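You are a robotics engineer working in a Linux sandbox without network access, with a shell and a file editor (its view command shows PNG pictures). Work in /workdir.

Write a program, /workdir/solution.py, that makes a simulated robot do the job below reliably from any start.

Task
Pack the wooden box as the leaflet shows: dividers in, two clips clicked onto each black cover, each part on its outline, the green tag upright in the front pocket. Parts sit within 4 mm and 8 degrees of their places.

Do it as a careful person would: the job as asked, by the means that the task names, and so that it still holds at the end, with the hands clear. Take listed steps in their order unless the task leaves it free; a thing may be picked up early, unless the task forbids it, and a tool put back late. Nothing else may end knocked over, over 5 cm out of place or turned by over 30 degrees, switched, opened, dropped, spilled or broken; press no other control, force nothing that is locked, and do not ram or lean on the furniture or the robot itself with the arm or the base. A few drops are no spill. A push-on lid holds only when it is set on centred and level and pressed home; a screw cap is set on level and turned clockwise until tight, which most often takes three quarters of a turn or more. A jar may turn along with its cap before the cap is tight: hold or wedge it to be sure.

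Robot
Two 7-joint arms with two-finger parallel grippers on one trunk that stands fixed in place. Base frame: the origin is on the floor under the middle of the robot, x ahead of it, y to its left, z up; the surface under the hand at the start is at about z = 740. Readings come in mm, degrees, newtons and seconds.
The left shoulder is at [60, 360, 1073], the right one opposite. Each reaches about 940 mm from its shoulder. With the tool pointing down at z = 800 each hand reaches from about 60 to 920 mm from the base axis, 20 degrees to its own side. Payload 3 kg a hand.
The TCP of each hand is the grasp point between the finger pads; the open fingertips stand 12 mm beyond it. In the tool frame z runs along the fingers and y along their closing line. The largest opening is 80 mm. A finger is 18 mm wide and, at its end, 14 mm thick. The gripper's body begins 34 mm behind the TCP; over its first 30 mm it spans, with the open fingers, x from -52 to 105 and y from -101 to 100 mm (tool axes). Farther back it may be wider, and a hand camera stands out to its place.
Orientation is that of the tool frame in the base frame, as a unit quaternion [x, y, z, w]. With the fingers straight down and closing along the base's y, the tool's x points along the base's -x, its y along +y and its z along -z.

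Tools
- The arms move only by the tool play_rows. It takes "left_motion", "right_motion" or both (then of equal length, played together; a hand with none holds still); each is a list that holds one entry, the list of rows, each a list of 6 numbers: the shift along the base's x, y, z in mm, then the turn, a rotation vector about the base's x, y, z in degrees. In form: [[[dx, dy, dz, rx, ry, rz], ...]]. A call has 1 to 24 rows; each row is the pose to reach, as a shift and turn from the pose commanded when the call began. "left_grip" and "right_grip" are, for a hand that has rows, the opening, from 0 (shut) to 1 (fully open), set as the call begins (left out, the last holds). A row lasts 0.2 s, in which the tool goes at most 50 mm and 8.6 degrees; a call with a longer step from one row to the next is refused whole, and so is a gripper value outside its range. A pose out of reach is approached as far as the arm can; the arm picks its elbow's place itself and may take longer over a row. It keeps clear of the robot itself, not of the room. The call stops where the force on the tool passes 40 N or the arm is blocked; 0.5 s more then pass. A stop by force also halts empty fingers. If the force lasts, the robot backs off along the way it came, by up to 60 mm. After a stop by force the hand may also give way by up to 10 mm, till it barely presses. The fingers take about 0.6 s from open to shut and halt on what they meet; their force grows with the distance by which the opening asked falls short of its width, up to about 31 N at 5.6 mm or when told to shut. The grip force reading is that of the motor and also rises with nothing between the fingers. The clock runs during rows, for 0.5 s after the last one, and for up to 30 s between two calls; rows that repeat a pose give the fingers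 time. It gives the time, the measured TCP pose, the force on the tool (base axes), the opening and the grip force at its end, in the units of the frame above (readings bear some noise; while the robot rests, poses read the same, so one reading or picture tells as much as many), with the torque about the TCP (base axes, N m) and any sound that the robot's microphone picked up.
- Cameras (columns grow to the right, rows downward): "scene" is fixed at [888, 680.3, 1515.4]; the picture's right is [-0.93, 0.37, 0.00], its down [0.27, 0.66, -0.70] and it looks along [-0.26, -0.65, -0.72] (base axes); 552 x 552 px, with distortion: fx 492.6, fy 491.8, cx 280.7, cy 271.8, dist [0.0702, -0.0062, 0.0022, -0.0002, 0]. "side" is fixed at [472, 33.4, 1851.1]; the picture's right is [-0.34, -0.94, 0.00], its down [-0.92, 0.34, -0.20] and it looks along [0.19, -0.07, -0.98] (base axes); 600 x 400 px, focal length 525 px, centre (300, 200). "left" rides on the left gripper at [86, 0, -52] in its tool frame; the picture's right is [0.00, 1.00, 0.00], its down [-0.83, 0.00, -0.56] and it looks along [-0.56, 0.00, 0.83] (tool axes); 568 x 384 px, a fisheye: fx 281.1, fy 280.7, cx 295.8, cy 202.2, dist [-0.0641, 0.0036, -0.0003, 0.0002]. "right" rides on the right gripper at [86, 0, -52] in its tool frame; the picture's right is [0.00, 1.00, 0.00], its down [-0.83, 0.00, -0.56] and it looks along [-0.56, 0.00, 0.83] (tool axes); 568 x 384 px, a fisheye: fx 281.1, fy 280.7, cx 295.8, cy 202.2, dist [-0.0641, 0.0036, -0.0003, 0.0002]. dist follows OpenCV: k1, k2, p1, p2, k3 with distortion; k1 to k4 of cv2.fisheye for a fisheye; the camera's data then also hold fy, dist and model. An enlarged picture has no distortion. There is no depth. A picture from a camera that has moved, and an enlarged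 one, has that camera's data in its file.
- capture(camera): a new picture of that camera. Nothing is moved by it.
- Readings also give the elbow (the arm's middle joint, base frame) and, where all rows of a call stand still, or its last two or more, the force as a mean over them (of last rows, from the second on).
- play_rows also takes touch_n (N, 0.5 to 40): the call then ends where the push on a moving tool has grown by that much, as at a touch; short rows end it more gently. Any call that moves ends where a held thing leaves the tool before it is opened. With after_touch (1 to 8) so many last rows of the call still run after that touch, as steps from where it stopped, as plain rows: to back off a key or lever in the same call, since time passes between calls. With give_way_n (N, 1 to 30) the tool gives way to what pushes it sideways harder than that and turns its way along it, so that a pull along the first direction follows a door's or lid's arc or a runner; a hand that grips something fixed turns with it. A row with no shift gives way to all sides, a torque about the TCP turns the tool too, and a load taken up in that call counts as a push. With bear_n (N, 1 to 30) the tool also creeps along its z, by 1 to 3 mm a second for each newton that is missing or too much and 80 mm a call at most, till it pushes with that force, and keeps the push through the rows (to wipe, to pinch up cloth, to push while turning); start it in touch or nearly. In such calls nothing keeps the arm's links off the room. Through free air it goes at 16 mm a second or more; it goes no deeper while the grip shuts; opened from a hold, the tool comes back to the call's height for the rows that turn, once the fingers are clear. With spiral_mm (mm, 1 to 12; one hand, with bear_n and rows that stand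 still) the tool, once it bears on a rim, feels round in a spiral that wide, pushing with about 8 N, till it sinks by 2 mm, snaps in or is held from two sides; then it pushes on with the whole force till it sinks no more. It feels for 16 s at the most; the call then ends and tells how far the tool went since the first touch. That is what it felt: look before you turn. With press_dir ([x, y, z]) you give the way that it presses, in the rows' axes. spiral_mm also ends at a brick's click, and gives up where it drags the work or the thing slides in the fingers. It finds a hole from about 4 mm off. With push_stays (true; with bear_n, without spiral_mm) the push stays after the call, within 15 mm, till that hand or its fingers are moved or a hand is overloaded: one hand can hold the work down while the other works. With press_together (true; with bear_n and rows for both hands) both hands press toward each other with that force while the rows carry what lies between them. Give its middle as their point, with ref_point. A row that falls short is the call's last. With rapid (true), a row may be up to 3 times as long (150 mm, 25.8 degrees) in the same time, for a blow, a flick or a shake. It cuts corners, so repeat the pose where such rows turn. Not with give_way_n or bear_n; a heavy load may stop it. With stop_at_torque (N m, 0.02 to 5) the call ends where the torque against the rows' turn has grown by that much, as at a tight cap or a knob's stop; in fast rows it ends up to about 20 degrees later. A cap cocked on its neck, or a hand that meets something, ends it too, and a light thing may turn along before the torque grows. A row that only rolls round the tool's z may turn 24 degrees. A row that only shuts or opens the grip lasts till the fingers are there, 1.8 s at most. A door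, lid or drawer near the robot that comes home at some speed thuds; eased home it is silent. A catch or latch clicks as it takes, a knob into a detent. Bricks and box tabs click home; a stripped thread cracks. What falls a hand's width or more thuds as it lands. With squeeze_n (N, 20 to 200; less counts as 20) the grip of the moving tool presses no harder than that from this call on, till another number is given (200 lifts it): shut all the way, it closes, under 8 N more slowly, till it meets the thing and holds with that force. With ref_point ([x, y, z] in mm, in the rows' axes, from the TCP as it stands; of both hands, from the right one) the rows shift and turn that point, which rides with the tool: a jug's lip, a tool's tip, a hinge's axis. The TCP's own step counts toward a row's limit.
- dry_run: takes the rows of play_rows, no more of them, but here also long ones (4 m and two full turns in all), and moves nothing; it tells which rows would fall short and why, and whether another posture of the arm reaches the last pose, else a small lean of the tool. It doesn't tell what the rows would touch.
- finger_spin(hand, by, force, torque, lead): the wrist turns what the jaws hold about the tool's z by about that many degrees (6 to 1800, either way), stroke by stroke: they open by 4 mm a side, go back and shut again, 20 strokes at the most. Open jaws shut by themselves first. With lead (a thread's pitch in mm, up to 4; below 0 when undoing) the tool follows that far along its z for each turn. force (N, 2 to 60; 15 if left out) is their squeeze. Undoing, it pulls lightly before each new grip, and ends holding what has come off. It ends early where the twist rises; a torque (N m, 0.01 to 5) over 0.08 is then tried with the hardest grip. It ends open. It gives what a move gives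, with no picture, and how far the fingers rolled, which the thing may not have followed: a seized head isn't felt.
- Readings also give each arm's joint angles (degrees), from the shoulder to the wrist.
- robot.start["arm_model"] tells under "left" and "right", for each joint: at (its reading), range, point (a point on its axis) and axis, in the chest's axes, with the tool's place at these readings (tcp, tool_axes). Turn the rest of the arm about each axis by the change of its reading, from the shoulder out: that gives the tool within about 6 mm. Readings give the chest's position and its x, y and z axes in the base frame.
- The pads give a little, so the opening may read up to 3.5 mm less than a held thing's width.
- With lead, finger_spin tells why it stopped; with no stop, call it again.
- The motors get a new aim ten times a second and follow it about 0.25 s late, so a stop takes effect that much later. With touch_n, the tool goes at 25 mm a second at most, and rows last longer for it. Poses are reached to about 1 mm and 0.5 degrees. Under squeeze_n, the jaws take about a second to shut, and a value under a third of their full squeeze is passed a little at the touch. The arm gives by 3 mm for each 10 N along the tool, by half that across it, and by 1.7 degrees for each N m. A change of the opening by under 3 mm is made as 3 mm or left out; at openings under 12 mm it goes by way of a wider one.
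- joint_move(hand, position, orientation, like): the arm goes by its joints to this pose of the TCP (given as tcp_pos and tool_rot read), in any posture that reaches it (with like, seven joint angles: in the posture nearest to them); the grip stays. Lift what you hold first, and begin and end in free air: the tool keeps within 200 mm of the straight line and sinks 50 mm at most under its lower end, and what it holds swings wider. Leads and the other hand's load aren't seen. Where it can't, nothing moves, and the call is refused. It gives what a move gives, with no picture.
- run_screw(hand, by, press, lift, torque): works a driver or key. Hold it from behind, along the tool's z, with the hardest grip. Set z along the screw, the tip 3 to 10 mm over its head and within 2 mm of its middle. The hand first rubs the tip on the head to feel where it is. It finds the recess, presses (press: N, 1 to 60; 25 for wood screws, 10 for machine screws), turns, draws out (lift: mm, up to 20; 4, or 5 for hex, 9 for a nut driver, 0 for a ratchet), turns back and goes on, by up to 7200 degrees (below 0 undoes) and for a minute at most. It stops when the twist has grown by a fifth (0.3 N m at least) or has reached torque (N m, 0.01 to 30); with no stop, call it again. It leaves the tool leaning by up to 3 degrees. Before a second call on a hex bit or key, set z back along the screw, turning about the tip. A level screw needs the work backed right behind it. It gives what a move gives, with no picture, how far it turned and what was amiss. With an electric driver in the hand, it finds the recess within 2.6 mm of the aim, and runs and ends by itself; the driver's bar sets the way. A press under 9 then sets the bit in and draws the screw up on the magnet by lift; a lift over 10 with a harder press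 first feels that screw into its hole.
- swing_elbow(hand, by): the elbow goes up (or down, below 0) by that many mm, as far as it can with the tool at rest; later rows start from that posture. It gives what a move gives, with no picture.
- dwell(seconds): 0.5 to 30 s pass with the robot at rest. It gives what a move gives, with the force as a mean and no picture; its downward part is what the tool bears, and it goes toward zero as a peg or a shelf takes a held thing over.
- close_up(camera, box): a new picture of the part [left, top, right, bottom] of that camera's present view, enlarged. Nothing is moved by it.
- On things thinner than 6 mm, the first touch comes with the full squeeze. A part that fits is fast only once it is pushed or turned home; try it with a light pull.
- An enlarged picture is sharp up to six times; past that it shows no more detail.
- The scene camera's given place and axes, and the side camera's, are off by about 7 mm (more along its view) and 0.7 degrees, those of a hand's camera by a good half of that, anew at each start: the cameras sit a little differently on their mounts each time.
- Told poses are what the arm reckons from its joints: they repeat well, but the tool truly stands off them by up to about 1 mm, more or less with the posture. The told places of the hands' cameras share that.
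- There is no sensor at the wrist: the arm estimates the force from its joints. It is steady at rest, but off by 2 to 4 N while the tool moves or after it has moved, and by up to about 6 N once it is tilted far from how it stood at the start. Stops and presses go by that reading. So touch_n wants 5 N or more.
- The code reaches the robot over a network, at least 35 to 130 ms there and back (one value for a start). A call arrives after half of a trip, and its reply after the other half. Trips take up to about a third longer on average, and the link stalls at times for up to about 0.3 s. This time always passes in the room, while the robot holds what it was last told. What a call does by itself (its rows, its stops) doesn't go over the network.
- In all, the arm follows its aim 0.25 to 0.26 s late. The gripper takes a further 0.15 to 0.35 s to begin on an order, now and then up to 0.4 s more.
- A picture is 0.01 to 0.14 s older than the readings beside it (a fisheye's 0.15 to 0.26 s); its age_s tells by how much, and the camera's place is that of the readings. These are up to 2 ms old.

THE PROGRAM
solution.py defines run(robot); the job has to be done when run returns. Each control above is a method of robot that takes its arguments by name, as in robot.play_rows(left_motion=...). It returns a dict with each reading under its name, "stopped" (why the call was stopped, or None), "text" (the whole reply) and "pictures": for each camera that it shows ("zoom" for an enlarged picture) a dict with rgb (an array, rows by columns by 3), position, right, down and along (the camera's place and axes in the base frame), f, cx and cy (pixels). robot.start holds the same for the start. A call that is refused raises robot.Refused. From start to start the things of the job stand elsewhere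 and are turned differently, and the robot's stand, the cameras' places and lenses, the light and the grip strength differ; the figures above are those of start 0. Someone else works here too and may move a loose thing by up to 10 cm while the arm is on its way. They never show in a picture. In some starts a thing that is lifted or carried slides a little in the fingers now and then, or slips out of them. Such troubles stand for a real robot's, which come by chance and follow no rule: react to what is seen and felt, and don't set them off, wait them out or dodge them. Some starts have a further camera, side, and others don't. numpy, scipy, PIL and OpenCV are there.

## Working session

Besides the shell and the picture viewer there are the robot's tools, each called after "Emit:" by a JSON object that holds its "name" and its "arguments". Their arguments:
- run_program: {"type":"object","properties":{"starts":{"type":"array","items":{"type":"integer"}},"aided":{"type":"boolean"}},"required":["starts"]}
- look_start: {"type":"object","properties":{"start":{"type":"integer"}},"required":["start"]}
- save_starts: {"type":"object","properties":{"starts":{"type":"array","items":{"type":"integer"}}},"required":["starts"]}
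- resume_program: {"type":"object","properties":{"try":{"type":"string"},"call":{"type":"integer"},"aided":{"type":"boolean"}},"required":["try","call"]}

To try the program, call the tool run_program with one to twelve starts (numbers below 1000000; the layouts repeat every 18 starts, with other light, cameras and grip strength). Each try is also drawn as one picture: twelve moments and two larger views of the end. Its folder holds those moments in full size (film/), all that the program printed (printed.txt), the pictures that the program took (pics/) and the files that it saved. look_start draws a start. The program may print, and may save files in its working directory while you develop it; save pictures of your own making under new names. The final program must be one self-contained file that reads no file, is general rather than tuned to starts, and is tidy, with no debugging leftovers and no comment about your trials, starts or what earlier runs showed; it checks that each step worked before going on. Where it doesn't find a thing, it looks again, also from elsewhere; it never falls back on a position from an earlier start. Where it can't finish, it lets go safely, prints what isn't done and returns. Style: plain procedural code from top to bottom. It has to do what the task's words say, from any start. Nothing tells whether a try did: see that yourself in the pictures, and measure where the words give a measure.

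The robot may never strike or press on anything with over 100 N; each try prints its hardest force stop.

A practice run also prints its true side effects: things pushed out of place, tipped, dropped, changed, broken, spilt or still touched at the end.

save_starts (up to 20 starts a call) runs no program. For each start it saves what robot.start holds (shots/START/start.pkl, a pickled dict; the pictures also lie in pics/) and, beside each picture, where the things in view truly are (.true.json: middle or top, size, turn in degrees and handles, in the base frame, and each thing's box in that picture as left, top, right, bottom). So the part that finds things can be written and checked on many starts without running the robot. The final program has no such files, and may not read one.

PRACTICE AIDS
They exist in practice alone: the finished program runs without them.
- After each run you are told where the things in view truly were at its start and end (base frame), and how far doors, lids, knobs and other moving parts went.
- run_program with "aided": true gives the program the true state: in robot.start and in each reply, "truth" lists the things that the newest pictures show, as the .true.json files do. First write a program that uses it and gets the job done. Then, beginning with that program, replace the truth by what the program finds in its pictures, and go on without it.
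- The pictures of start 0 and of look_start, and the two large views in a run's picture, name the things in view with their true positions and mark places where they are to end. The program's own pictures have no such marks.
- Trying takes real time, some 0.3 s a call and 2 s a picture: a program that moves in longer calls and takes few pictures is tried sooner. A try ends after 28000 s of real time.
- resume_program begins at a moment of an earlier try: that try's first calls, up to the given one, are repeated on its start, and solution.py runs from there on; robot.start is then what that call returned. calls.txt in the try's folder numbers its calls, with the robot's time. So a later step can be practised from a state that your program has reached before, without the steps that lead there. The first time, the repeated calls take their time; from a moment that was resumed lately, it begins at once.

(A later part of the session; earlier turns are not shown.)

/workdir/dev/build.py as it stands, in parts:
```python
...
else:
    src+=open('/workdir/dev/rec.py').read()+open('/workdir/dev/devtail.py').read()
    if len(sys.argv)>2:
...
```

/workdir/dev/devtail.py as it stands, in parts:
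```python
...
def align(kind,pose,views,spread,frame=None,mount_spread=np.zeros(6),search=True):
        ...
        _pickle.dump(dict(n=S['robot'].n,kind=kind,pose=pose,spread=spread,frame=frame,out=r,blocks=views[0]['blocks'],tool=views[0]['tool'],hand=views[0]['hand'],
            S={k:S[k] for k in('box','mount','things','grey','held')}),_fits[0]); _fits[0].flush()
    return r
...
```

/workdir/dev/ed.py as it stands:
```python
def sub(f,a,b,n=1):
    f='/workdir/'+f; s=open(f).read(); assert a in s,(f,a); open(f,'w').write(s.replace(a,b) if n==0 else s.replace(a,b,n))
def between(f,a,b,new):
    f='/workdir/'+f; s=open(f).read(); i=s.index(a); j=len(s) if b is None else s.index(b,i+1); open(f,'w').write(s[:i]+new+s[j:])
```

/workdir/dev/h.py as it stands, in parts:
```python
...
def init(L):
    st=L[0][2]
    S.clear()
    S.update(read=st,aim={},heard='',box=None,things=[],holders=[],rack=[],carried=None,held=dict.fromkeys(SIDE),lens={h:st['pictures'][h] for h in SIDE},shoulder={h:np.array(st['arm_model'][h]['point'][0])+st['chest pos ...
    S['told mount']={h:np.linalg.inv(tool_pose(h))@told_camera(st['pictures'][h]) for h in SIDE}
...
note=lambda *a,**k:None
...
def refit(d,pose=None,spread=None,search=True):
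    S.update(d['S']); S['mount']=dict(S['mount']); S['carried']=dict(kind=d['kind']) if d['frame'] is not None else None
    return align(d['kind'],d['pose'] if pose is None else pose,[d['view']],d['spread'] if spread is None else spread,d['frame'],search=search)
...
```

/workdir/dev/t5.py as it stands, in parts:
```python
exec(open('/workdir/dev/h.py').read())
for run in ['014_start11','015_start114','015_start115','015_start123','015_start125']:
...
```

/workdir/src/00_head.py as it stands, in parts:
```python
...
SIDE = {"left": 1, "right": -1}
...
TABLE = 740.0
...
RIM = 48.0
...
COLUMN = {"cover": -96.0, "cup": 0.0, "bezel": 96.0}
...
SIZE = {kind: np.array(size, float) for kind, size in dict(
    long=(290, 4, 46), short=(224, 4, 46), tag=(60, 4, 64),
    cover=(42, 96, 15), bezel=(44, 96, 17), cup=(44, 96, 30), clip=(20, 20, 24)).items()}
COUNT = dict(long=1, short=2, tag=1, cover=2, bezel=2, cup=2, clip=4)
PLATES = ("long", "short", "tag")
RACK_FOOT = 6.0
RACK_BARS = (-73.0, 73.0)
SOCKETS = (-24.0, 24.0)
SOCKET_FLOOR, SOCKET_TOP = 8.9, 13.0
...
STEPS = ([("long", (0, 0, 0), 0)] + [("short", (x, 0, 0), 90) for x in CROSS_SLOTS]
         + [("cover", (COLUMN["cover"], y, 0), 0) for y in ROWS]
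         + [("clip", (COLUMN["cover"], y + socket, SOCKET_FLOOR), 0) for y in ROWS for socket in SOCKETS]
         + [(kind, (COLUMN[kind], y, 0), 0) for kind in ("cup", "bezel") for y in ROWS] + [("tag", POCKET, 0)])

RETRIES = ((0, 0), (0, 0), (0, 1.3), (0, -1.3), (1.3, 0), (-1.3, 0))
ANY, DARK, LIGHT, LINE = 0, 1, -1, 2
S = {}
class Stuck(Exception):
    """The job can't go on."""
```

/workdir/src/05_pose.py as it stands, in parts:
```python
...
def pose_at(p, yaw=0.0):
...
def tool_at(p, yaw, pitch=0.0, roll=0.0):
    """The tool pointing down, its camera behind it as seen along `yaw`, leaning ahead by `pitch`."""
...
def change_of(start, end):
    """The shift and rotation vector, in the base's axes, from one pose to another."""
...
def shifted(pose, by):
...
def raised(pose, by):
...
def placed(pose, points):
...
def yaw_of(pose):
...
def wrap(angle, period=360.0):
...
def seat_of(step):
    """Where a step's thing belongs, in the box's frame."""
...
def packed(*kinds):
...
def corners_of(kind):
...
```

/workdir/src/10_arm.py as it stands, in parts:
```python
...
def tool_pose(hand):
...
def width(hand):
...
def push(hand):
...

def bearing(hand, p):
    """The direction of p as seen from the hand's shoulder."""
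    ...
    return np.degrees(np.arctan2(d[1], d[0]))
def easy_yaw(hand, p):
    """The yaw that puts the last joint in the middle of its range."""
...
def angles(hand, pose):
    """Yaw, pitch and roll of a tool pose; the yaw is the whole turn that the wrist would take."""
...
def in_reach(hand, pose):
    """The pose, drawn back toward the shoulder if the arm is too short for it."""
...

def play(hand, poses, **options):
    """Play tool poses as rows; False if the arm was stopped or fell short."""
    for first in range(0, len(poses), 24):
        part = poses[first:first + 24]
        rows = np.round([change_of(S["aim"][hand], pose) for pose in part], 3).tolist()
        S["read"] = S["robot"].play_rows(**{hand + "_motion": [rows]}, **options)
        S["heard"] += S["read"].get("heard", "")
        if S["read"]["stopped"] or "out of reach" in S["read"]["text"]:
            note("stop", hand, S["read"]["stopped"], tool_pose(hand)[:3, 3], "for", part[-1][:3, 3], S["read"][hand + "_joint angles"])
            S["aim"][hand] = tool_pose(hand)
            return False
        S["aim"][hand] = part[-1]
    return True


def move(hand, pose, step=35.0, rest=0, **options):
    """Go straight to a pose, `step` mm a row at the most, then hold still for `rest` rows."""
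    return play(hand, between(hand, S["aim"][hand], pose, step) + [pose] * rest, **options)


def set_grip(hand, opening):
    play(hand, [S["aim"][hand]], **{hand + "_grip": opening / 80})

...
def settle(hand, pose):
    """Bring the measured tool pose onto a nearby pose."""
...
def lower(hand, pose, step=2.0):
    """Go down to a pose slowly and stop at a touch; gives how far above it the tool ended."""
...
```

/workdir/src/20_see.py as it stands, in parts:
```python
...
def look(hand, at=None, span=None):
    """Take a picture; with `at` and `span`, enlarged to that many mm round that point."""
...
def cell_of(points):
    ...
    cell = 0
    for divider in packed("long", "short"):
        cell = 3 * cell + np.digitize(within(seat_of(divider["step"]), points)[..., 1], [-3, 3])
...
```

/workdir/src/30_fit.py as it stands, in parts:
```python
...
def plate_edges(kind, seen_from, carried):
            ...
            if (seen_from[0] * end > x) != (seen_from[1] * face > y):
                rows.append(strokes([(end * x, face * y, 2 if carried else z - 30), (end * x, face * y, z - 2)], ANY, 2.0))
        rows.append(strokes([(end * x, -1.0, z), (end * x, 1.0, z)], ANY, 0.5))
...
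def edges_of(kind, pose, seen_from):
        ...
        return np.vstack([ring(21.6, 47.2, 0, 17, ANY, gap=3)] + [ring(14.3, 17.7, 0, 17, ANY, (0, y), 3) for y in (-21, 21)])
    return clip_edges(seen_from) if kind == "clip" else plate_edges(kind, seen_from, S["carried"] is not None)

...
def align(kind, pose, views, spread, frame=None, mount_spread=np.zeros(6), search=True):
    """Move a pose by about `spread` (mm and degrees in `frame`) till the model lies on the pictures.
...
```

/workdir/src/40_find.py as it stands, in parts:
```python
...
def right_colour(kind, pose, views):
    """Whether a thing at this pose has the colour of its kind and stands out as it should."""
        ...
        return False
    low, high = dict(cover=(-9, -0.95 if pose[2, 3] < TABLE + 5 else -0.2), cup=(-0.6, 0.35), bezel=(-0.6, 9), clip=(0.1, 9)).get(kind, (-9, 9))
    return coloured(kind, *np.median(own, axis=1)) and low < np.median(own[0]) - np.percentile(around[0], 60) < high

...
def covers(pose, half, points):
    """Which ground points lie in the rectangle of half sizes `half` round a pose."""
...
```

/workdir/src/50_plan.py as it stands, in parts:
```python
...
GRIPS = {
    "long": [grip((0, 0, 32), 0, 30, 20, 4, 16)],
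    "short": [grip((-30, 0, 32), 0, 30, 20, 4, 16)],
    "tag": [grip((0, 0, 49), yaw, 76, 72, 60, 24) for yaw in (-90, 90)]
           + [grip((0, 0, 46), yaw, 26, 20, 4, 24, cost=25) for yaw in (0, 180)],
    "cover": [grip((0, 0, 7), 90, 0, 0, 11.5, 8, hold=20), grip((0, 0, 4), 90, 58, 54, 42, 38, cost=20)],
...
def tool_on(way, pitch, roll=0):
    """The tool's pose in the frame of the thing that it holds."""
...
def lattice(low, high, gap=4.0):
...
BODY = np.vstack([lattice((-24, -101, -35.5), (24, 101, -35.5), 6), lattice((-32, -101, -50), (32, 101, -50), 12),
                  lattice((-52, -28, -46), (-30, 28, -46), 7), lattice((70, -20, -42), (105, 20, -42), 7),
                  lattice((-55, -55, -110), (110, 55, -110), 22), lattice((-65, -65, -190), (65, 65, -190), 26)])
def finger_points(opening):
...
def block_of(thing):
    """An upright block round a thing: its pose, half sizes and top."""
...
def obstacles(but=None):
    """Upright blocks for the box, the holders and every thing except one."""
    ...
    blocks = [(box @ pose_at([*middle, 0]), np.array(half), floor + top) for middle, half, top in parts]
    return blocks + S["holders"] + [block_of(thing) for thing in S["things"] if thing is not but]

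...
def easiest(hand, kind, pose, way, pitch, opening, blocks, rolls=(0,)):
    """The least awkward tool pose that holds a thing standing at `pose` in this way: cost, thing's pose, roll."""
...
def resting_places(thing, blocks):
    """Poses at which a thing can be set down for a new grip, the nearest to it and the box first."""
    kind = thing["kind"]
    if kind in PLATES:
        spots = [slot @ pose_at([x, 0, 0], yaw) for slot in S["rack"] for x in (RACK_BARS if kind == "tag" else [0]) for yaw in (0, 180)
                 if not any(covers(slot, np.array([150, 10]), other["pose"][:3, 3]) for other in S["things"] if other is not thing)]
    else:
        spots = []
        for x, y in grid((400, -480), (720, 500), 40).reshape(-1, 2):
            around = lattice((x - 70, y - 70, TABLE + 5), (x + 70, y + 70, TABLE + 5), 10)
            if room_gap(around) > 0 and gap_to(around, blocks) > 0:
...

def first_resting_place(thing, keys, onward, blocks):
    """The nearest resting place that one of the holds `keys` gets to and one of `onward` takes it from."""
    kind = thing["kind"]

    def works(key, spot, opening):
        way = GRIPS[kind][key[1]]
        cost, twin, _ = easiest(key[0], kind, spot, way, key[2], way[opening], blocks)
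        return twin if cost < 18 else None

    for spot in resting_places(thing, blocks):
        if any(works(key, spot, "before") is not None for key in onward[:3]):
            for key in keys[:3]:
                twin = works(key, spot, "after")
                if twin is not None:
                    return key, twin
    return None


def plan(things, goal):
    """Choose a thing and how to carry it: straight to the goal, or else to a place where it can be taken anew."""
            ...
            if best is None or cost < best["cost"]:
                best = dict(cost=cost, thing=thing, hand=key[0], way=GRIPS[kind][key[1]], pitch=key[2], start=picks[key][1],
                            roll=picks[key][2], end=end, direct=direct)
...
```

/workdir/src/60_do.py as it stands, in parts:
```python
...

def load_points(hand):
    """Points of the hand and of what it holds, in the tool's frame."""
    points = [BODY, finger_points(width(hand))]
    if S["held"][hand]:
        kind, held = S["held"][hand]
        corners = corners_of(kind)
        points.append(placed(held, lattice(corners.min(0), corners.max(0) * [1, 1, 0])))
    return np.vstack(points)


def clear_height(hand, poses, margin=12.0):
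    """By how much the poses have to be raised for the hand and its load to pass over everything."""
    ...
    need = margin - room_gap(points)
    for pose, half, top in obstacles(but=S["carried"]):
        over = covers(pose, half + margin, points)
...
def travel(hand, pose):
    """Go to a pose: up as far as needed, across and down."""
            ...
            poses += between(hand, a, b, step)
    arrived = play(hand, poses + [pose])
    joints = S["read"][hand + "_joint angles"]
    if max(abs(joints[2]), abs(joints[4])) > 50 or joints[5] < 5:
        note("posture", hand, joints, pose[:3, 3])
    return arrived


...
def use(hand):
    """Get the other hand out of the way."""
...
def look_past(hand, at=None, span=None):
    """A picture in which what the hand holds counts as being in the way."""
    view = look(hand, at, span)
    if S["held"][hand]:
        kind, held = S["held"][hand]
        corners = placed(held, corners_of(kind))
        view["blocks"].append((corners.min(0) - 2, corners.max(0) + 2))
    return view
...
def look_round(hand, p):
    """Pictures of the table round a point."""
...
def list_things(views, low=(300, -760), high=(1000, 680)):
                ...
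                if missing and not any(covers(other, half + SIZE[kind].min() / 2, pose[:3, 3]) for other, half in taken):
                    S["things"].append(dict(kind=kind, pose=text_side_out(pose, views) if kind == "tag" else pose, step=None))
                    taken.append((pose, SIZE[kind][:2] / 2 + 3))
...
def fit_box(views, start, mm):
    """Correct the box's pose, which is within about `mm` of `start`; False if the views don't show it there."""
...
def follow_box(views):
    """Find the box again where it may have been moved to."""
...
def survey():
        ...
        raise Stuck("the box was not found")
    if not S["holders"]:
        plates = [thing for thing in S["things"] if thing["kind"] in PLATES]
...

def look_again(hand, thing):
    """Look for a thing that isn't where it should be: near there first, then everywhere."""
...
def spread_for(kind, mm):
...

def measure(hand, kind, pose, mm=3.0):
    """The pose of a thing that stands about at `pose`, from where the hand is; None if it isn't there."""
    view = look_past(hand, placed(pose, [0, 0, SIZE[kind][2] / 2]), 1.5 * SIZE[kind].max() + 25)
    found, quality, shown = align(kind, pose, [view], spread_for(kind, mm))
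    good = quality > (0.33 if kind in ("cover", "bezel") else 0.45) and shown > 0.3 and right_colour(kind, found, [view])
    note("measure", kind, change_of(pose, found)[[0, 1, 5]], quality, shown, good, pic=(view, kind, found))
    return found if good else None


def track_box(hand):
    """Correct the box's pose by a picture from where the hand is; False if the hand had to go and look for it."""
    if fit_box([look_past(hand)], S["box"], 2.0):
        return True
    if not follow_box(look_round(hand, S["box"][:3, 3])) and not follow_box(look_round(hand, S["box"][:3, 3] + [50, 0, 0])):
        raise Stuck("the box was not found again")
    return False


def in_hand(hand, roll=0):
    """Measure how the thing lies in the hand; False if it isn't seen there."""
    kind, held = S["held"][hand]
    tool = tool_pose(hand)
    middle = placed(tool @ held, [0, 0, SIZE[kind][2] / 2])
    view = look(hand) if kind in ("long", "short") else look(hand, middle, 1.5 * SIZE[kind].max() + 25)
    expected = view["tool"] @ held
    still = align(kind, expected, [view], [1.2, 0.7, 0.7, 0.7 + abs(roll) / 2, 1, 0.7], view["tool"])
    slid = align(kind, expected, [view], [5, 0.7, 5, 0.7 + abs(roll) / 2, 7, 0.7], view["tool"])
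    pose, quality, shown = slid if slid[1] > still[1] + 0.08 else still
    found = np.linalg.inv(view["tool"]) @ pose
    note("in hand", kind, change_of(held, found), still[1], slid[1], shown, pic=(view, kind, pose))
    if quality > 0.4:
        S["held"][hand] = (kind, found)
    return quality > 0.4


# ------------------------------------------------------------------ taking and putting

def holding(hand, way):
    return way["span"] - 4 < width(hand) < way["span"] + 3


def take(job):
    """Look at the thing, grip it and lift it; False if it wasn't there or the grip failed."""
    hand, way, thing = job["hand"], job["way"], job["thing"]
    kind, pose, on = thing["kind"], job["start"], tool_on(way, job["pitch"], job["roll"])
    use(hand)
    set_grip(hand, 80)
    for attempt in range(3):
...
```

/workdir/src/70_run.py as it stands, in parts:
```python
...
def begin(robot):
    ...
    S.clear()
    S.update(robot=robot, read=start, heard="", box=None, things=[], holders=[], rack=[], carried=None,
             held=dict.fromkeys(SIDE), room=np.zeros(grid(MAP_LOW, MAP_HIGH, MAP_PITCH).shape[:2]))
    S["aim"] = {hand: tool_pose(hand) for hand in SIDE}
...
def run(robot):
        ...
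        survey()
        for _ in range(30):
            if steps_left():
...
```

```bash
cd /workdir && mkdir -p old && cp -r src old/src_015 && cat > dev/e1.py <<'E'
exec(open('/workdir/dev/ed.py').read())
sub('src/00_head.py','PLATES = ("long", "short", "tag")','DIVIDERS = ("long", "short")\nPLATES = DIVIDERS + ("tag",)')
sub('src/00_head.py','RETRIES = ((0, 0), (0, 0), (0, 1.3), (0, -1.3), (1.3, 0), (-1.3, 0))','RETRIES = ((0, 0), (0, 0), (1.3, 0), (-1.3, 0), (0, 1.3), (0, -1.3))')
sub('src/00_head.py','''    """The job can't go on."""
''','''    """The job can't go on."""


class Lost(Exception):
    """The carried thing has left the fingers."""
''')
sub('src/10_arm.py','''def bearing(hand, p):''','''def holding(hand, way):
    return way["span"] - 4 < width(hand) < way["span"] + 3.5


def load_of(hand):
    """What this hand carries, if anything: the thing, the way it is gripped and its pose in the tool's frame."""
    return S["load"] if S["load"] and S["load"]["hand"] == hand else None


def bearing(hand, p):''')
between('src/10_arm.py','def play(hand','def move(hand','''def play(hand, poses, **options):
    """Play tool poses as rows; False if the arm was stopped or fell short."""
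    for first in range(0, len(poses), 24):
        part = poses[first:first + 24]
        rows = np.round([change_of(S["aim"][hand], pose) for pose in part], 3).tolist()
        S["read"] = S["robot"].play_rows(**{hand + "_motion": [rows]}, **options)
        S["heard"] += S["read"].get("heard", "")
        stopped = S["read"]["stopped"] or "out of reach" in S["read"]["text"]
        S["aim"][hand] = tool_pose(hand) if stopped else part[-1]
        if stopped:
            note("stop", hand, S["read"]["stopped"], tool_pose(hand)[:3, 3], "for", part[-1][:3, 3], S["read"][hand + "_joint angles"])
        if load_of(hand) and not holding(hand, S["load"]["way"]):
            raise Lost
        if stopped:
            return False
    return True


''')
sub('src/10_arm.py','''    play(hand, [S["aim"][hand]], **{hand + "_grip": opening / 80})''','''    play(hand, [S["aim"][hand]] * 2, **{hand + "_grip": opening / 80})''')
sub('src/20_see.py','packed("long", "short")','packed(*DIVIDERS)')
sub('src/30_fit.py','''(end * x, face * y, z - 2)], ANY, 2.0))''','''(end * x, face * y, z - 2)], ANY, 1.2))''')
sub('src/30_fit.py','S["carried"] is not None','S["load"] is not None')
sub('src/40_find.py','''    low, high = dict(cover=(-9, -0.95 if pose[2, 3] < TABLE + 5 else -0.2), cup=(-0.6, 0.35), bezel=(-0.6, 9), clip=(0.1, 9)).get(kind, (-9, 9))
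''','''    on_table = dict(cover=(-9, -0.95), cup=(-0.6, 0.35), bezel=(-0.6, 9), clip=(0.1, 9))
    in_box = dict(cover=(-9, -0.2), cup=(-0.3, 9), bezel=(0, 9), clip=(0.1, 9))
    low, high = (on_table if pose[2, 3] < TABLE + 5 else in_box).get(kind, (-9, 9))
''')
sub('src/50_plan.py','''    return blocks + S["holders"] + [block_of(thing) for thing in S["things"] if thing is not but]''',
'''    blocks += [(slot, np.array((86, 24)), TABLE + 24) for slot in S["rack"]] + [(slot, np.array((36, 16)), TABLE + 24) for slot in S["stand"]]
    return blocks + [block_of(thing) for thing in S["things"] if but is None or (thing is not but and thing["on"] is not but)]''')
sub('src/50_plan.py','''    if kind in PLATES:
        spots = [slot @ pose_at([x, 0, 0], yaw) for slot in S["rack"] for x in (RACK_BARS if kind == "tag" else [0]) for yaw in (0, 180)
                 if not any(covers(slot, np.array([150, 10]), other["pose"][:3, 3]) for other in S["things"] if other is not thing)]
''','''    if kind in PLATES:
        spots = [slot for slot in S["rack"] if not any(covers(slot, np.array([150, 10]), other["pose"][:3, 3])
                                                       for other in S["things"] if other is not thing and other["step"] is None)]
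        if kind == "tag":
            spots = [slot @ pose_at([x, 0, 0], yaw) for slot in spots for x in RACK_BARS for yaw in (0, 180)]
            spots += [slot @ pose_at([0, 0, 0], yaw) for slot in S["stand"] for yaw in (0, 180)]
''')
between('src/50_plan.py','def first_resting_place','def plan(','''def first_resting_place(thing, keys, onward, blocks):
    """The nearest resting place that one of the holds `keys` gets to and one of `onward`, if any, takes it from."""
    kind = thing["kind"]

    def works(key, spot, opening):
        way = GRIPS[kind][key[1]]
        cost, twin, _ = easiest(key[0], kind, spot, way, key[2], way[opening], blocks)
        return twin if cost < 18 else None

    for spot in resting_places(thing, blocks):
        if not onward or any(works(key, spot, "before") is not None for key in onward[:3]):
            for key in keys[:3]:
                twin = works(key, spot, "after")
                if twin is not None:
                    return key, twin
    return None


''')
sub('src/50_plan.py','best = dict(cost=cost, thing=thing, hand=key[0],','best = dict(cost=cost, thing=thing, key=key, hand=key[0],')
f='src/60_do.py'
between(f,'def load_points','def clear_height','''def load_points(hand):
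    """Points of the hand and of what it holds, in the tool's frame."""
    points, load = [BODY, finger_points(width(hand))], load_of(hand)
    if load:
        corners = corners_of(load["thing"]["kind"])
        points.append(placed(load["pose"], lattice(corners.min(0), corners.max(0), 8)))
    return np.vstack(points)


''')
sub(f,'obstacles(but=S["carried"])','obstacles(but=S["load"] and S["load"]["thing"])')
sub(f,'''    arrived = play(hand, poses + [pose])
    joints = S["read"][hand + "_joint angles"]
    if max(abs(joints[2]), abs(joints[4])) > 50 or joints[5] < 5:
        note("posture", hand, joints, pose[:3, 3])
    return arrived
''','''    return play(hand, poses + [pose])
''')
sub(f,'''    view = look(hand, at, span)
    if S["held"][hand]:
        kind, held = S["held"][hand]
        corners = placed(held, corners_of(kind))
''','''    view, load = look(hand, at, span), load_of(hand)
    if load:
        corners = placed(load["pose"], corners_of(load["thing"]["kind"]))
''')
sub(f,'''if kind == "tag" else pose, step=None))''','''if kind == "tag" else pose, step=None, on=None))''')
between(f,'''    if not S["holders"]:''','def look_again','''    if not S["rack"]:
        S["rack"] = [thing["pose"] for thing in S["things"] if thing["kind"] in DIVIDERS]
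        S["stand"] = [thing["pose"] for thing in S["things"] if thing["kind"] == "tag"]


''')
between(f,'def measure(hand',None,'''def measure(hand, kind, pose, mm=3.0):
    """The pose of a thing that stands about at `pose`, from where the hand is; None if it isn't there."""
    view = look_past(hand, placed(pose, [0, 0, SIZE[kind][2] / 2]), 1.5 * SIZE[kind].max() + 25)
    found, quality, shown = align(kind, pose, [view], spread_for(kind, mm))
    good = shown > 0.3 and (quality > 0.75 or (quality > (0.45 if kind in PLATES else 0.33) and right_colour(kind, found, [view])))
    note("measure", kind, change_of(pose, found)[[0, 1, 5]], quality, shown, good, pic=(view, kind, found))
    return found if good else None


def track_box(hand):
    """Correct the box's pose by a picture from where the hand is; False if the hand had to go and look for it."""
    if fit_box([look_past(hand)], S["box"], 2.0):
        return True
    if not follow_box(look_round(hand, S["box"][:3, 3])) and not follow_box(look_round(hand, S["box"][:3, 3] + [50, 0, 0])):
        raise Stuck("the box was not found again")
    return False


def in_hand(hand, roll):
    """Look whether the held thing has tipped or slid in the fingers. A divider shows only its edge there."""
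    load = S["load"]
    kind = load["thing"]["kind"]
    if kind in DIVIDERS:
        return
    view = look(hand, placed(tool_pose(hand) @ load["pose"], [0, 0, SIZE[kind][2] / 2]), 1.5 * SIZE[kind].max() + 25)
    expected, tip = view["tool"] @ load["pose"], 0.7 + abs(roll) / 2
    spreads = ([0.8, 0.7, 0.5, 0.5, 0, 0], [0.8, 0.7, 4, 0.5, 0, 0]) if kind == "clip" else ([0.1, 0.7, 0.1, tip, 0.1, 0.7], [5, 0.7, 5, tip, 7, 0.7])
    still, slid = (align(kind, expected, [view], spread, view["tool"]) for spread in spreads)
    moved = np.linalg.norm(placed(slid[0], corners_of(kind)) - placed(still[0], corners_of(kind)), axis=1).max()
    pose, quality, _ = slid if slid[1] > max(0.5, still[1] + 0.1) and moved > 2.5 else still
    note("in hand", kind, change_of(load["pose"], np.linalg.inv(view["tool"]) @ pose), still[1], slid[1], moved, pic=(view, kind, pose))
    if quality > 0.4:
        load["pose"] = np.linalg.inv(view["tool"]) @ pose


def place(thing, pose):
    """Note a thing's new pose, and that of the clips on it."""
    for clip in S["things"]:
        if clip["on"] is thing:
            clip["pose"] = pose @ np.linalg.inv(thing["pose"]) @ clip["pose"]
    thing["pose"] = pose


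# ------------------------------------------------------------------ taking and putting

def view_point(hand, kind, pose, on):
    """The tool pose from which a thing is measured for the grip `on`: for a plate, one that faces it."""
    if kind not in PLATES or abs(on[1, 1]) < 0.5:
        return raised(pose @ on, 60)
    above = placed(pose, [0, 0, SIZE[kind][2] + 30 + 0.38 * SIZE[kind][0]])
    middle = easy_yaw(hand, above)
    return tool_at(above, middle + wrap(yaw_of(pose) + 90 - middle, 180))


def take(job):
    """Look at the thing, grip it and lift it; False if it wasn't there or the grip failed."""
    hand, way, thing = job["hand"], job["way"], job["thing"]
    kind, pose, on = thing["kind"], job["start"], tool_on(way, job["pitch"], job["roll"])
    use(hand)
    set_grip(hand, 80)
    for _ in range(3):
        travel(hand, in_reach(hand, view_point(hand, kind, pose, on)))
        found = measure(hand, kind, pose, 8.0 if kind in PLATES else 3.0)
        if found is None:
            return False
        moved, pose = np.linalg.norm((found - pose)[:3, 3]), found
        place(thing, pose)
        if moved < 2.5:
            break
    for slots in (S["rack"], S["stand"]):
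        slots[:] = [pose if kind in PLATES and np.linalg.norm((slot - pose)[:3, 3]) < 30 else slot for slot in slots]
    set_grip(hand, way["before"])
    over = raised(pose @ on, SIZE[kind][2] - way["tips"][2] + 8)
    if kind in PLATES:
        travel(hand, raised(over, 20))
    move(hand, over, step=10, rest=1)
    short = lower(hand, pose @ on)
    if short < 2.5:
        set_grip(hand, way["hold"])
    note("take", kind, hand, short, width(hand), push(hand))
    if short >= 2.5 or not holding(hand, way):
        set_grip(hand, way["before"])
        move(hand, in_reach(hand, raised(S["aim"][hand], 60)), step=10)
        return False
    S["load"], thing["step"] = dict(hand=hand, thing=thing, way=way, pose=np.linalg.inv(tool_on(way, job["pitch"]))), None
    move(hand, raised(S["aim"][hand], 25 if kind in PLATES else 12), step=5)
    return True


def unload():
    """Count the carried thing as lying where the hand has it."""
    load, S["load"] = S["load"], None
    place(load["thing"], tool_pose(load["hand"]) @ load["pose"])


def let_go(hand):
    """Open the grip and draw the hand straight up."""
    opening = S["load"]["way"]["after"]
    unload()
    set_grip(hand, opening)
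    move(hand, raised(S["aim"][hand], 22), step=5)
    move(hand, in_reach(hand, raised(S["aim"][hand], 45)), step=15, rest=1)


def tool_for(pose):
    """The tool pose that brings the carried thing to `pose`."""
    return pose @ np.linalg.inv(S["load"]["pose"])


def next_offset(step):
    """A small shift for this attempt at a step: none at first, then to each side in turn."""
    S["attempts"][step] += 1
    return pose_at([*RETRIES[(S["attempts"][step] - 1) % len(RETRIES)], 0])


def press_clip(hand, seated):
    """Push the held clip down into its socket, keeping it on the socket's axis, till it clicks."""
    S["heard"], idle = "", push(hand)
    for _ in range(26):
        miss, force = (seated - tool_pose(hand))[:3, 3], push(hand) - idle
        note(" press", miss, force, S["heard"])
        if "snap" in S["heard"] or force > 30 or (force > 9 and miss[2] < -3.2) or miss[2] > 5:
            break
        move(hand, shifted(S["aim"][hand], [*(0.6 * miss[:2]), -0.9]))
    note("pressed", miss, force, S["heard"])
    for _ in range(8):
        if push(hand) - idle > 3:
            move(hand, shifted(S["aim"][hand], [*(0.6 * (seated - tool_pose(hand))[:2, 3]), 1.2]))
    return "snap" in S["heard"]


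def cover_under(step):
    return min(packed("cover"), key=lambda cover: np.linalg.norm((cover["pose"] - S["box"] @ seat_of(step))[:3, 3]))


def goal_of(step):
    """Where a step's thing has to go now: for a clip, the socket of the cover as that lies."""
    goal = S["box"] @ seat_of(step)
    if STEPS[step][0] != "clip":
        return goal
    sockets = [cover_under(step)["pose"] @ pose_at([0, y, SOCKET_FLOOR]) for y in SOCKETS]
    return min(sockets, key=lambda socket: np.linalg.norm((socket - goal)[:3, 3]))


def find_socket(hand, step):
    """The middle of a socket's floor, measured past the clip in the hand; None if it isn't seen."""
    cover = cover_under(step)
    found = measure(hand, "cover", cover["pose"], 2.0)
    if found is None:
        return None
    place(cover, found)
    socket = raised(goal_of(step), -SOCKET_FLOOR)
    view = look_past(hand, placed(socket, [0, 0, SOCKET_TOP]), 45)
    found, quality, shown = align("socket", socket, [view], [0.8, 0.8, 0, 0, 0, 0])
    note("socket", change_of(socket, found)[:2], quality, shown, pic=(view, "socket", found))
    return placed(found if quality > 0.4 else socket, [0, 0, SOCKET_FLOOR])


def put_clip(job):
    """Click the held clip into its socket; False if it is still in the hand."""
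    hand, step, yaw = job["hand"], job["step"], yaw_of(job["end"])
    for attempt in range(3):
        over = tool_for(pose_at(goal_of(step)[:3, 3] + [0, 0, RIM + 15], yaw))
        travel(hand, in_reach(hand, shifted(over, placed(pose_at([0, 0, 0], yaw), [45, 0, 10 * attempt]))))
        in_hand(hand, 0)
        socket = find_socket(hand, step) if track_box(hand) else None
        if socket is None:
            continue
        seated = tool_for(pose_at(socket, yaw) @ next_offset(step))
        if move(hand, raised(seated, RIM), rest=1) and lower(hand, raised(seated, 6.5), 3.0) < 2:
            settle(hand, raised(seated, 6.0))
            if press_clip(hand, seated):
                let_go(hand)
                job["thing"].update(on=cover_under(step), pose=goal_of(step))
                return True
        move(hand, raised(seated, RIM), step=6)
    return False


def set_down(hand, end):
    """Lower the held thing till it stands at `end`; gives how far above that it stopped."""
    tool, past = tool_for(end), -0.3 if S["load"]["thing"]["kind"] in PLATES else 0.3
    short = lower(hand, raised(tool, 3)) + 3
    if short < 4.5:
        short = lower(hand, raised(tool, -past), 1.0) - past
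    note("put", S["load"]["thing"]["kind"], hand, short, push(hand))
    return short


def put_in_box(job):
    """Set the held thing on its place in the box; False if it is still in the hand."""
    hand, kind = job["hand"], job["thing"]["kind"]
    seat, near = np.linalg.inv(S["box"]) @ job["end"], np.linalg.norm((job["end"] - job["start"])[:3, 3]) < 12
    above = RIM + 15 - seat[2, 3]
    for attempt in range(3):
        height = 12
        if attempt or not near:
            travel(hand, in_reach(hand, raised(tool_for(S["box"] @ seat), above)))
            in_hand(hand, job["roll"])
            height = above - 9
            if not track_box(hand):
                continue
        end = S["box"] @ seat @ next_offset(job["step"])
        move(hand, raised(tool_for(end), height), step=10, rest=1)
        settle(hand, raised(tool_for(end), height))
        if set_down(hand, end) < 2.8:
            let_go(hand)
            place(job["thing"], end)
            return True
        move(hand, in_reach(hand, raised(tool_for(end), above + 30)), step=6)
        if kind in DIVIDERS:
            break
    return False


def put_aside(job, end):
    """Set the held thing down at a resting place."""
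    hand = job["hand"]
    travel(hand, in_reach(hand, raised(tool_for(end), 60 if job["thing"]["kind"] in PLATES else 35)))
    in_hand(hand, job["roll"])
    move(hand, raised(tool_for(end), 28), step=5, rest=1)
    settle(hand, raised(tool_for(end), 28))
    set_down(hand, end)
    let_go(hand)
    place(job["thing"], end)


def press_home(job):
    """Press on a divider with shut fingers; True if its top is felt where that of a seated one is."""
    hand, tips = job["hand"], job["way"]["tips"]
    top = raised(job["thing"]["pose"] @ tool_on(job["way"], job["pitch"]), SIZE["long"][2] - tips[2])
    set_grip(hand, 0)
    travel(hand, raised(top, 30))
    felt = lower(hand, raised(top, -5), 1.5) - 5
    note("felt", felt, push(hand))
    move(hand, raised(top, 40), step=8)
    return abs(felt) < 2.5


def check(hand, thing):
    """Look whether a thing sits at its place in the box; if not, it counts as loose again."""
    kind, yaw, found = thing["kind"], angles(hand, S["aim"][hand])[0], None
    use(hand)
    set_grip(hand, 80)
    for turn, ahead, height in ((0, 35, 150), (0, 0, 130), (40, 20, 170)):
        yaw -= turn * np.sign(yaw - easy_yaw(hand, thing["pose"][:3, 3]))
        over = placed(pose_at(goal_of(thing["step"])[:3, 3] * [1, 1, 0], yaw), [ahead, 0, TABLE + height])
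        travel(hand, in_reach(hand, tool_at(over, yaw)))
        found = measure(hand, kind, thing["pose"]) if track_box(hand) else None
        if found is not None:
            break
    if found is None:
        look_again(hand, thing)
        return
    off = np.linalg.inv(S["box"] @ seat_of(thing["step"])) @ found
    note("CHECK", kind, off[:2, 3], wrap(yaw_of(off), 180))
    if kind != "clip":
        place(thing, found)
    if kind in COLUMN and (np.linalg.norm(off[:2, 3]) > 2.6 or abs(wrap(yaw_of(off), 180)) > 4):
        thing["step"] = None


def carry(job):
    """Bring the thing just taken to the end of its way, and check it there."""
    hand, thing, step = job["hand"], job["thing"], job["step"]
    kind = thing["kind"]
    if not job["direct"]:
        put_aside(job, job["end"])
    elif not (put_clip(job) if kind == "clip" else put_in_box(job)):
        rest = first_resting_place(thing, [job["key"]], None, obstacles(but=thing))
        put_aside(job, rest[1] if rest else job["start"])
    elif kind in DIVIDERS:
        thing["step"] = step if press_home(job) else None
    else:
        thing["step"] = step
        check(hand, thing)
        if kind == "clip" and thing["step"] is not None and len(packed("clip")) % 2 == 0:
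            check(hand, cover_under(step))


def pack(step):
    """Try once to bring a thing one stage nearer to its place for this step."""
    kind, goal = STEPS[step][0], goal_of(step)
    loose = [thing for thing in S["things"] if thing["kind"] == kind and thing["step"] is None]
    there = [thing for thing in loose if np.linalg.norm((thing["pose"] - goal)[:3, 3]) < 45]
    job = plan(there or loose, goal) if loose else None
    if job is None:
        raise Stuck("no way was found to bring a " + kind)
    hand, thing, job["step"] = job["hand"], job["thing"], step
    note("== job", kind, hand, job["way"]["yaw"], job["pitch"], job["roll"], job["start"][:2, 3], job["end"][:2, 3], job["direct"], job["cost"])
    try:
        if take(job):
            carry(job)
            return
    except Lost:
        unload()
        note("LOST", kind, thing["pose"][:3, 3])
        move(hand, in_reach(hand, raised(S["aim"][hand], 50)), step=10)
        if kind in DIVIDERS and np.linalg.norm((thing["pose"] - goal)[:2, 3]) < 5:
            place(thing, job["end"])
            if press_home(job):
                thing["step"] = step
                return
    look_again(hand, thing)
''')
sub('src/70_run.py','''things=[], holders=[], rack=[], carried=None,
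             held=dict.fromkeys(SIDE), room''','''things=[], rack=[], stand=[], load=None,
             attempts=[0] * len(STEPS), room''')
sub('src/70_run.py','range(30)','range(36)')
sub('dev/devtail.py',"S={k:S[k] for k in('box','mount','things','grey','held')}","S={k:S[k] for k in('box','mount','things','grey','load')}")
sub('dev/h.py',"holders=[],rack=[],carried=None,held=dict.fromkeys(SIDE)","rack=[],stand=[],load=None")
sub('dev/h.py',"; S['carried']=dict(kind=d['kind']) if d['frame'] is not None else None","")
E
python dev/e1.py && grep -n '"held"\|"carried"\|holders' src/*.py dev/t2.py; cat dev/t2.py; ls dev
```

```text
src/50_plan.py:57:    """Upright blocks for the box, the holders and every thing except one."""
dev/t2.py:14:    S['holders']=[(t['pose'],np.array((36,16) if t['kind']=='tag' else (86,24)),764) for t in S['things'] if t['kind'] in PLATES]
from h import *
import pickle

L=load(RUNS[0]); init(L)
for s in eval(sys.argv[1]):
    T=truth('x_start%d'%s); t0=time.time()
    S['things']=[dict(kind=NAMES[t['name']],pose=tpose(t),step=None) for t in T if t['name'] in NAMES and 'box' not in t['name']]
    S['box']=B=[tpose(t) for t in T if 'box' in t['name']][0]
    lg=[t for t in S['things'] if t['kind']=='long'][0]['pose']; dx,dy=lg[0,3]-695,lg[1,3]-230
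    g=grid(MAP_LOW,MAP_HIGH,MAP_PITCH); room=np.zeros(g.shape[:2])
    for y in(-600,600): room[(abs(g[...,1]-y-dy)<84)&(g[...,0]>531+dx)]=76
    room=np.maximum(room,np.where(abs(g[...,1]+23-dy)<245,(g[...,0]-885-dx)*1.25,0)); S['room']=room
    S['rack']=[t['pose'] for t in S['things'] if t['kind'] in('long','short')]
    S['holders']=[(t['pose'],np.array((36,16) if t['kind']=='tag' else (86,24)),764) for t in S['things'] if t['kind'] in PLATES]
    steps=[('long',pose_at([0,0,0]))]+[('short',pose_at([x,0,0],90)) for x in CROSS_SLOTS]+[('cover',pose_at([-96,y,0])) for y in ROWS]+[('clip',pose_at([-96,y+k,8.9])) for y in ROWS for k in SOCKETS]+[(k,pose_at([COLUMN[k],y,0])) for k in('cup','bezel') for y in ROWS]+[('tag',pose_at(POCKET))]
    out=[]
    for kind,seat in steps:
        for it in range(3):
            p=plan([t for t in S['things'] if t['kind']==kind and not t.get('done')],B@seat)
            if p is None: out.append(kind+':NONE'); break
            p['thing']['pose']=p['end']
            k=[i for i,w in enumerate(GRIPS[kind]) if w is p['way']][0]
            out.append('%s%s%s%s%s%s'%(kind[:2],p['hand'][0].upper(),'g%d'%k if k else '','p%d'%p['pitch'] if p['pitch'] else '','r%d'%p['roll'] if p['roll'] else '','' if p['direct'] else '>(%d,%d)'%tuple(p['end'][:2,3]))+('[%d]'%p['cost'] if p['cost']>50 else ''))
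            if p['direct']: p['thing']['done']=True; break
    print(s,' '.join(out),'%.0fs'%(time.time()-t0))
ba.py
base.py
build.py
cal.pkl
devtail.py
e1.py
ed.py
exp_head.py
geo.py
h.py
lay.py
lg.py
logio.py
m.png
mont.py
nt.sh
rec.py
rul.py
t.py
t1.py
t2.py
t3.py
t4.py
t5.py
```

```bash
cd /workdir && python - <<'E'
exec(open('dev/ed.py').read())
sub('dev/t2.py',"step=None) for","step=None,on=None) for")
between('dev/t2.py',"    S['holders']","    steps=","    S['stand']=[t['pose'] for t in S['things'] if t['kind']=='tag']\n")
sub('dev/t2.py',"p['thing']['done']=True","p['thing']['done']=True; p['thing']['step']=0")
E
head -c 900 dev/t3.py; echo; head -c 900 dev/t4.py; echo; head -c 1200 dev/t1.py; cd dev; python t2.py "[0,3,8]"
```

```text
exec(open('/workdir/dev/h.py').read())
F=fits('014_start11',('cup','bezel')); seen=set(); F=[d for d in F if not(d['n'] in seen or seen.add(d['n']))]
old=edges_of
G=dict(ox=22,oy=48,r=13,ix=18.3,iy=44.3,ir=9.5,z=30); B=dict(ox=21.5,oy=47.5,wx=14.5,wy=17.5,c=21,z=17,wz=17)
def edges_of(kind,e):
    if kind=='cup': return np.vstack([ring(G['ox'],G['oy'],G['r'],G['z'],ANY,gap=3),ring(G['ix'],G['iy'],G['ir'],G['z'],DARK,gap=3)])
    return np.vstack([ring(B['ox'],B['oy'],0,B['z'],ANY,gap=3)]+[ring(B['wx'],B['wy'],0,B['wz'],ANY,(0,y),3) for y in(-B['c'],B['c'])])
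for kind,D in(('cup',G),('bezel',B)):
  FF=[d for d in F if d['kind']==kind]
  for it in range(2):
    for k in D:
        o=D[k]; res=[]
        vals=o+np.array([-.6,-.3,0,.3,.6])*(3 if 'r' in k else 1)
        for v in vals:
            D[k]=v; res.append(np.mean([refit(d,d['out'][0],search=False)[1] for d in FF]))
        D[k]=val
from h import *
import pickle

L=load(RUNS[0]); init(L)
for s in [1]:
    T=truth('x_start%d'%s); t0=time.time()
    S['things']=[dict(kind=NAMES[t['name']],pose=tpose(t),step=None) for t in T if t['name'] in NAMES and 'box' not in t['name']]
    S['box']=B=[tpose(t) for t in T if 'box' in t['name']][0]
    lg=[t for t in S['things'] if t['kind']=='long'][0]['pose']; dx,dy=lg[0,3]-695,lg[1,3]-230
    g=grid(MAP_LOW,MAP_HIGH,MAP_PITCH); room=np.zeros(g.shape[:2])
    for y in(-600,600): room[(abs(g[...,1]-y-dy)<84)&(g[...,0]>531+dx)]=76
    room=np.maximum(room,np.where(abs(g[...,1]+23-dy)<245,(g[...,0]-885-dx)*1.25,0)); S['room']=room
    S['rack']=[t['pose'] for t in S['things'] if t['kind'] in('long','short')]
    S['holders']=[(t['pose'],np.array((36,16) if t['kind']=='tag' else (86,24)),764) for t in S['things'] if t['kind'] in PLATES]

    print(dx,dy,[(t['kind'],t['pose'][:2,3]) fo
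exec(open('/workdir/dev/h.py').read())
C=pickle.load(open('/workdir/dev/cal.pkl','rb'))
print(type(C), list(C)[:2], list(C[RUNS[0]]) if isinstance(C[RUNS[0]],dict) else len(C[RUNS[0]]))
F=fits('014_start11',('tag','cover'))
for d in F:
    q,a,b=refit(d); print(d['n'],d['kind'],round(a,2),round(b,2),change_of(np.linalg.inv(d['tool'])@d['pose'],np.linalg.inv(d['tool'])@q))
0 loL shL shL coR coRr5>(480,-120)[69] coL clL clL clL clL cuR cuRp-8r-13[57] beR beRg1p-16>(640,-320)[94] beR taLg1 15s
3 loL shL shL coR coRr9 clL>(560,280)[58] clRp8 clL>(560,200)[57] clR clLp8 clL cuR cuRg2p31>(680,-280)[139] cuR beR>(560,-280)[62] beLp8 beRp-8 taLg1>(835,355)[77] taLp24 22s
8 loL shL shL coR coR clL clL clL clLp8 cuRp-8 cuR beRp8r13[73] beRg1p24>(680,-320)[107] beRr5 taL>(622,130)[53] taRg1 15s
```

```bash
cd /workdir && python dev/build.py
```

```text
1501 lines
```

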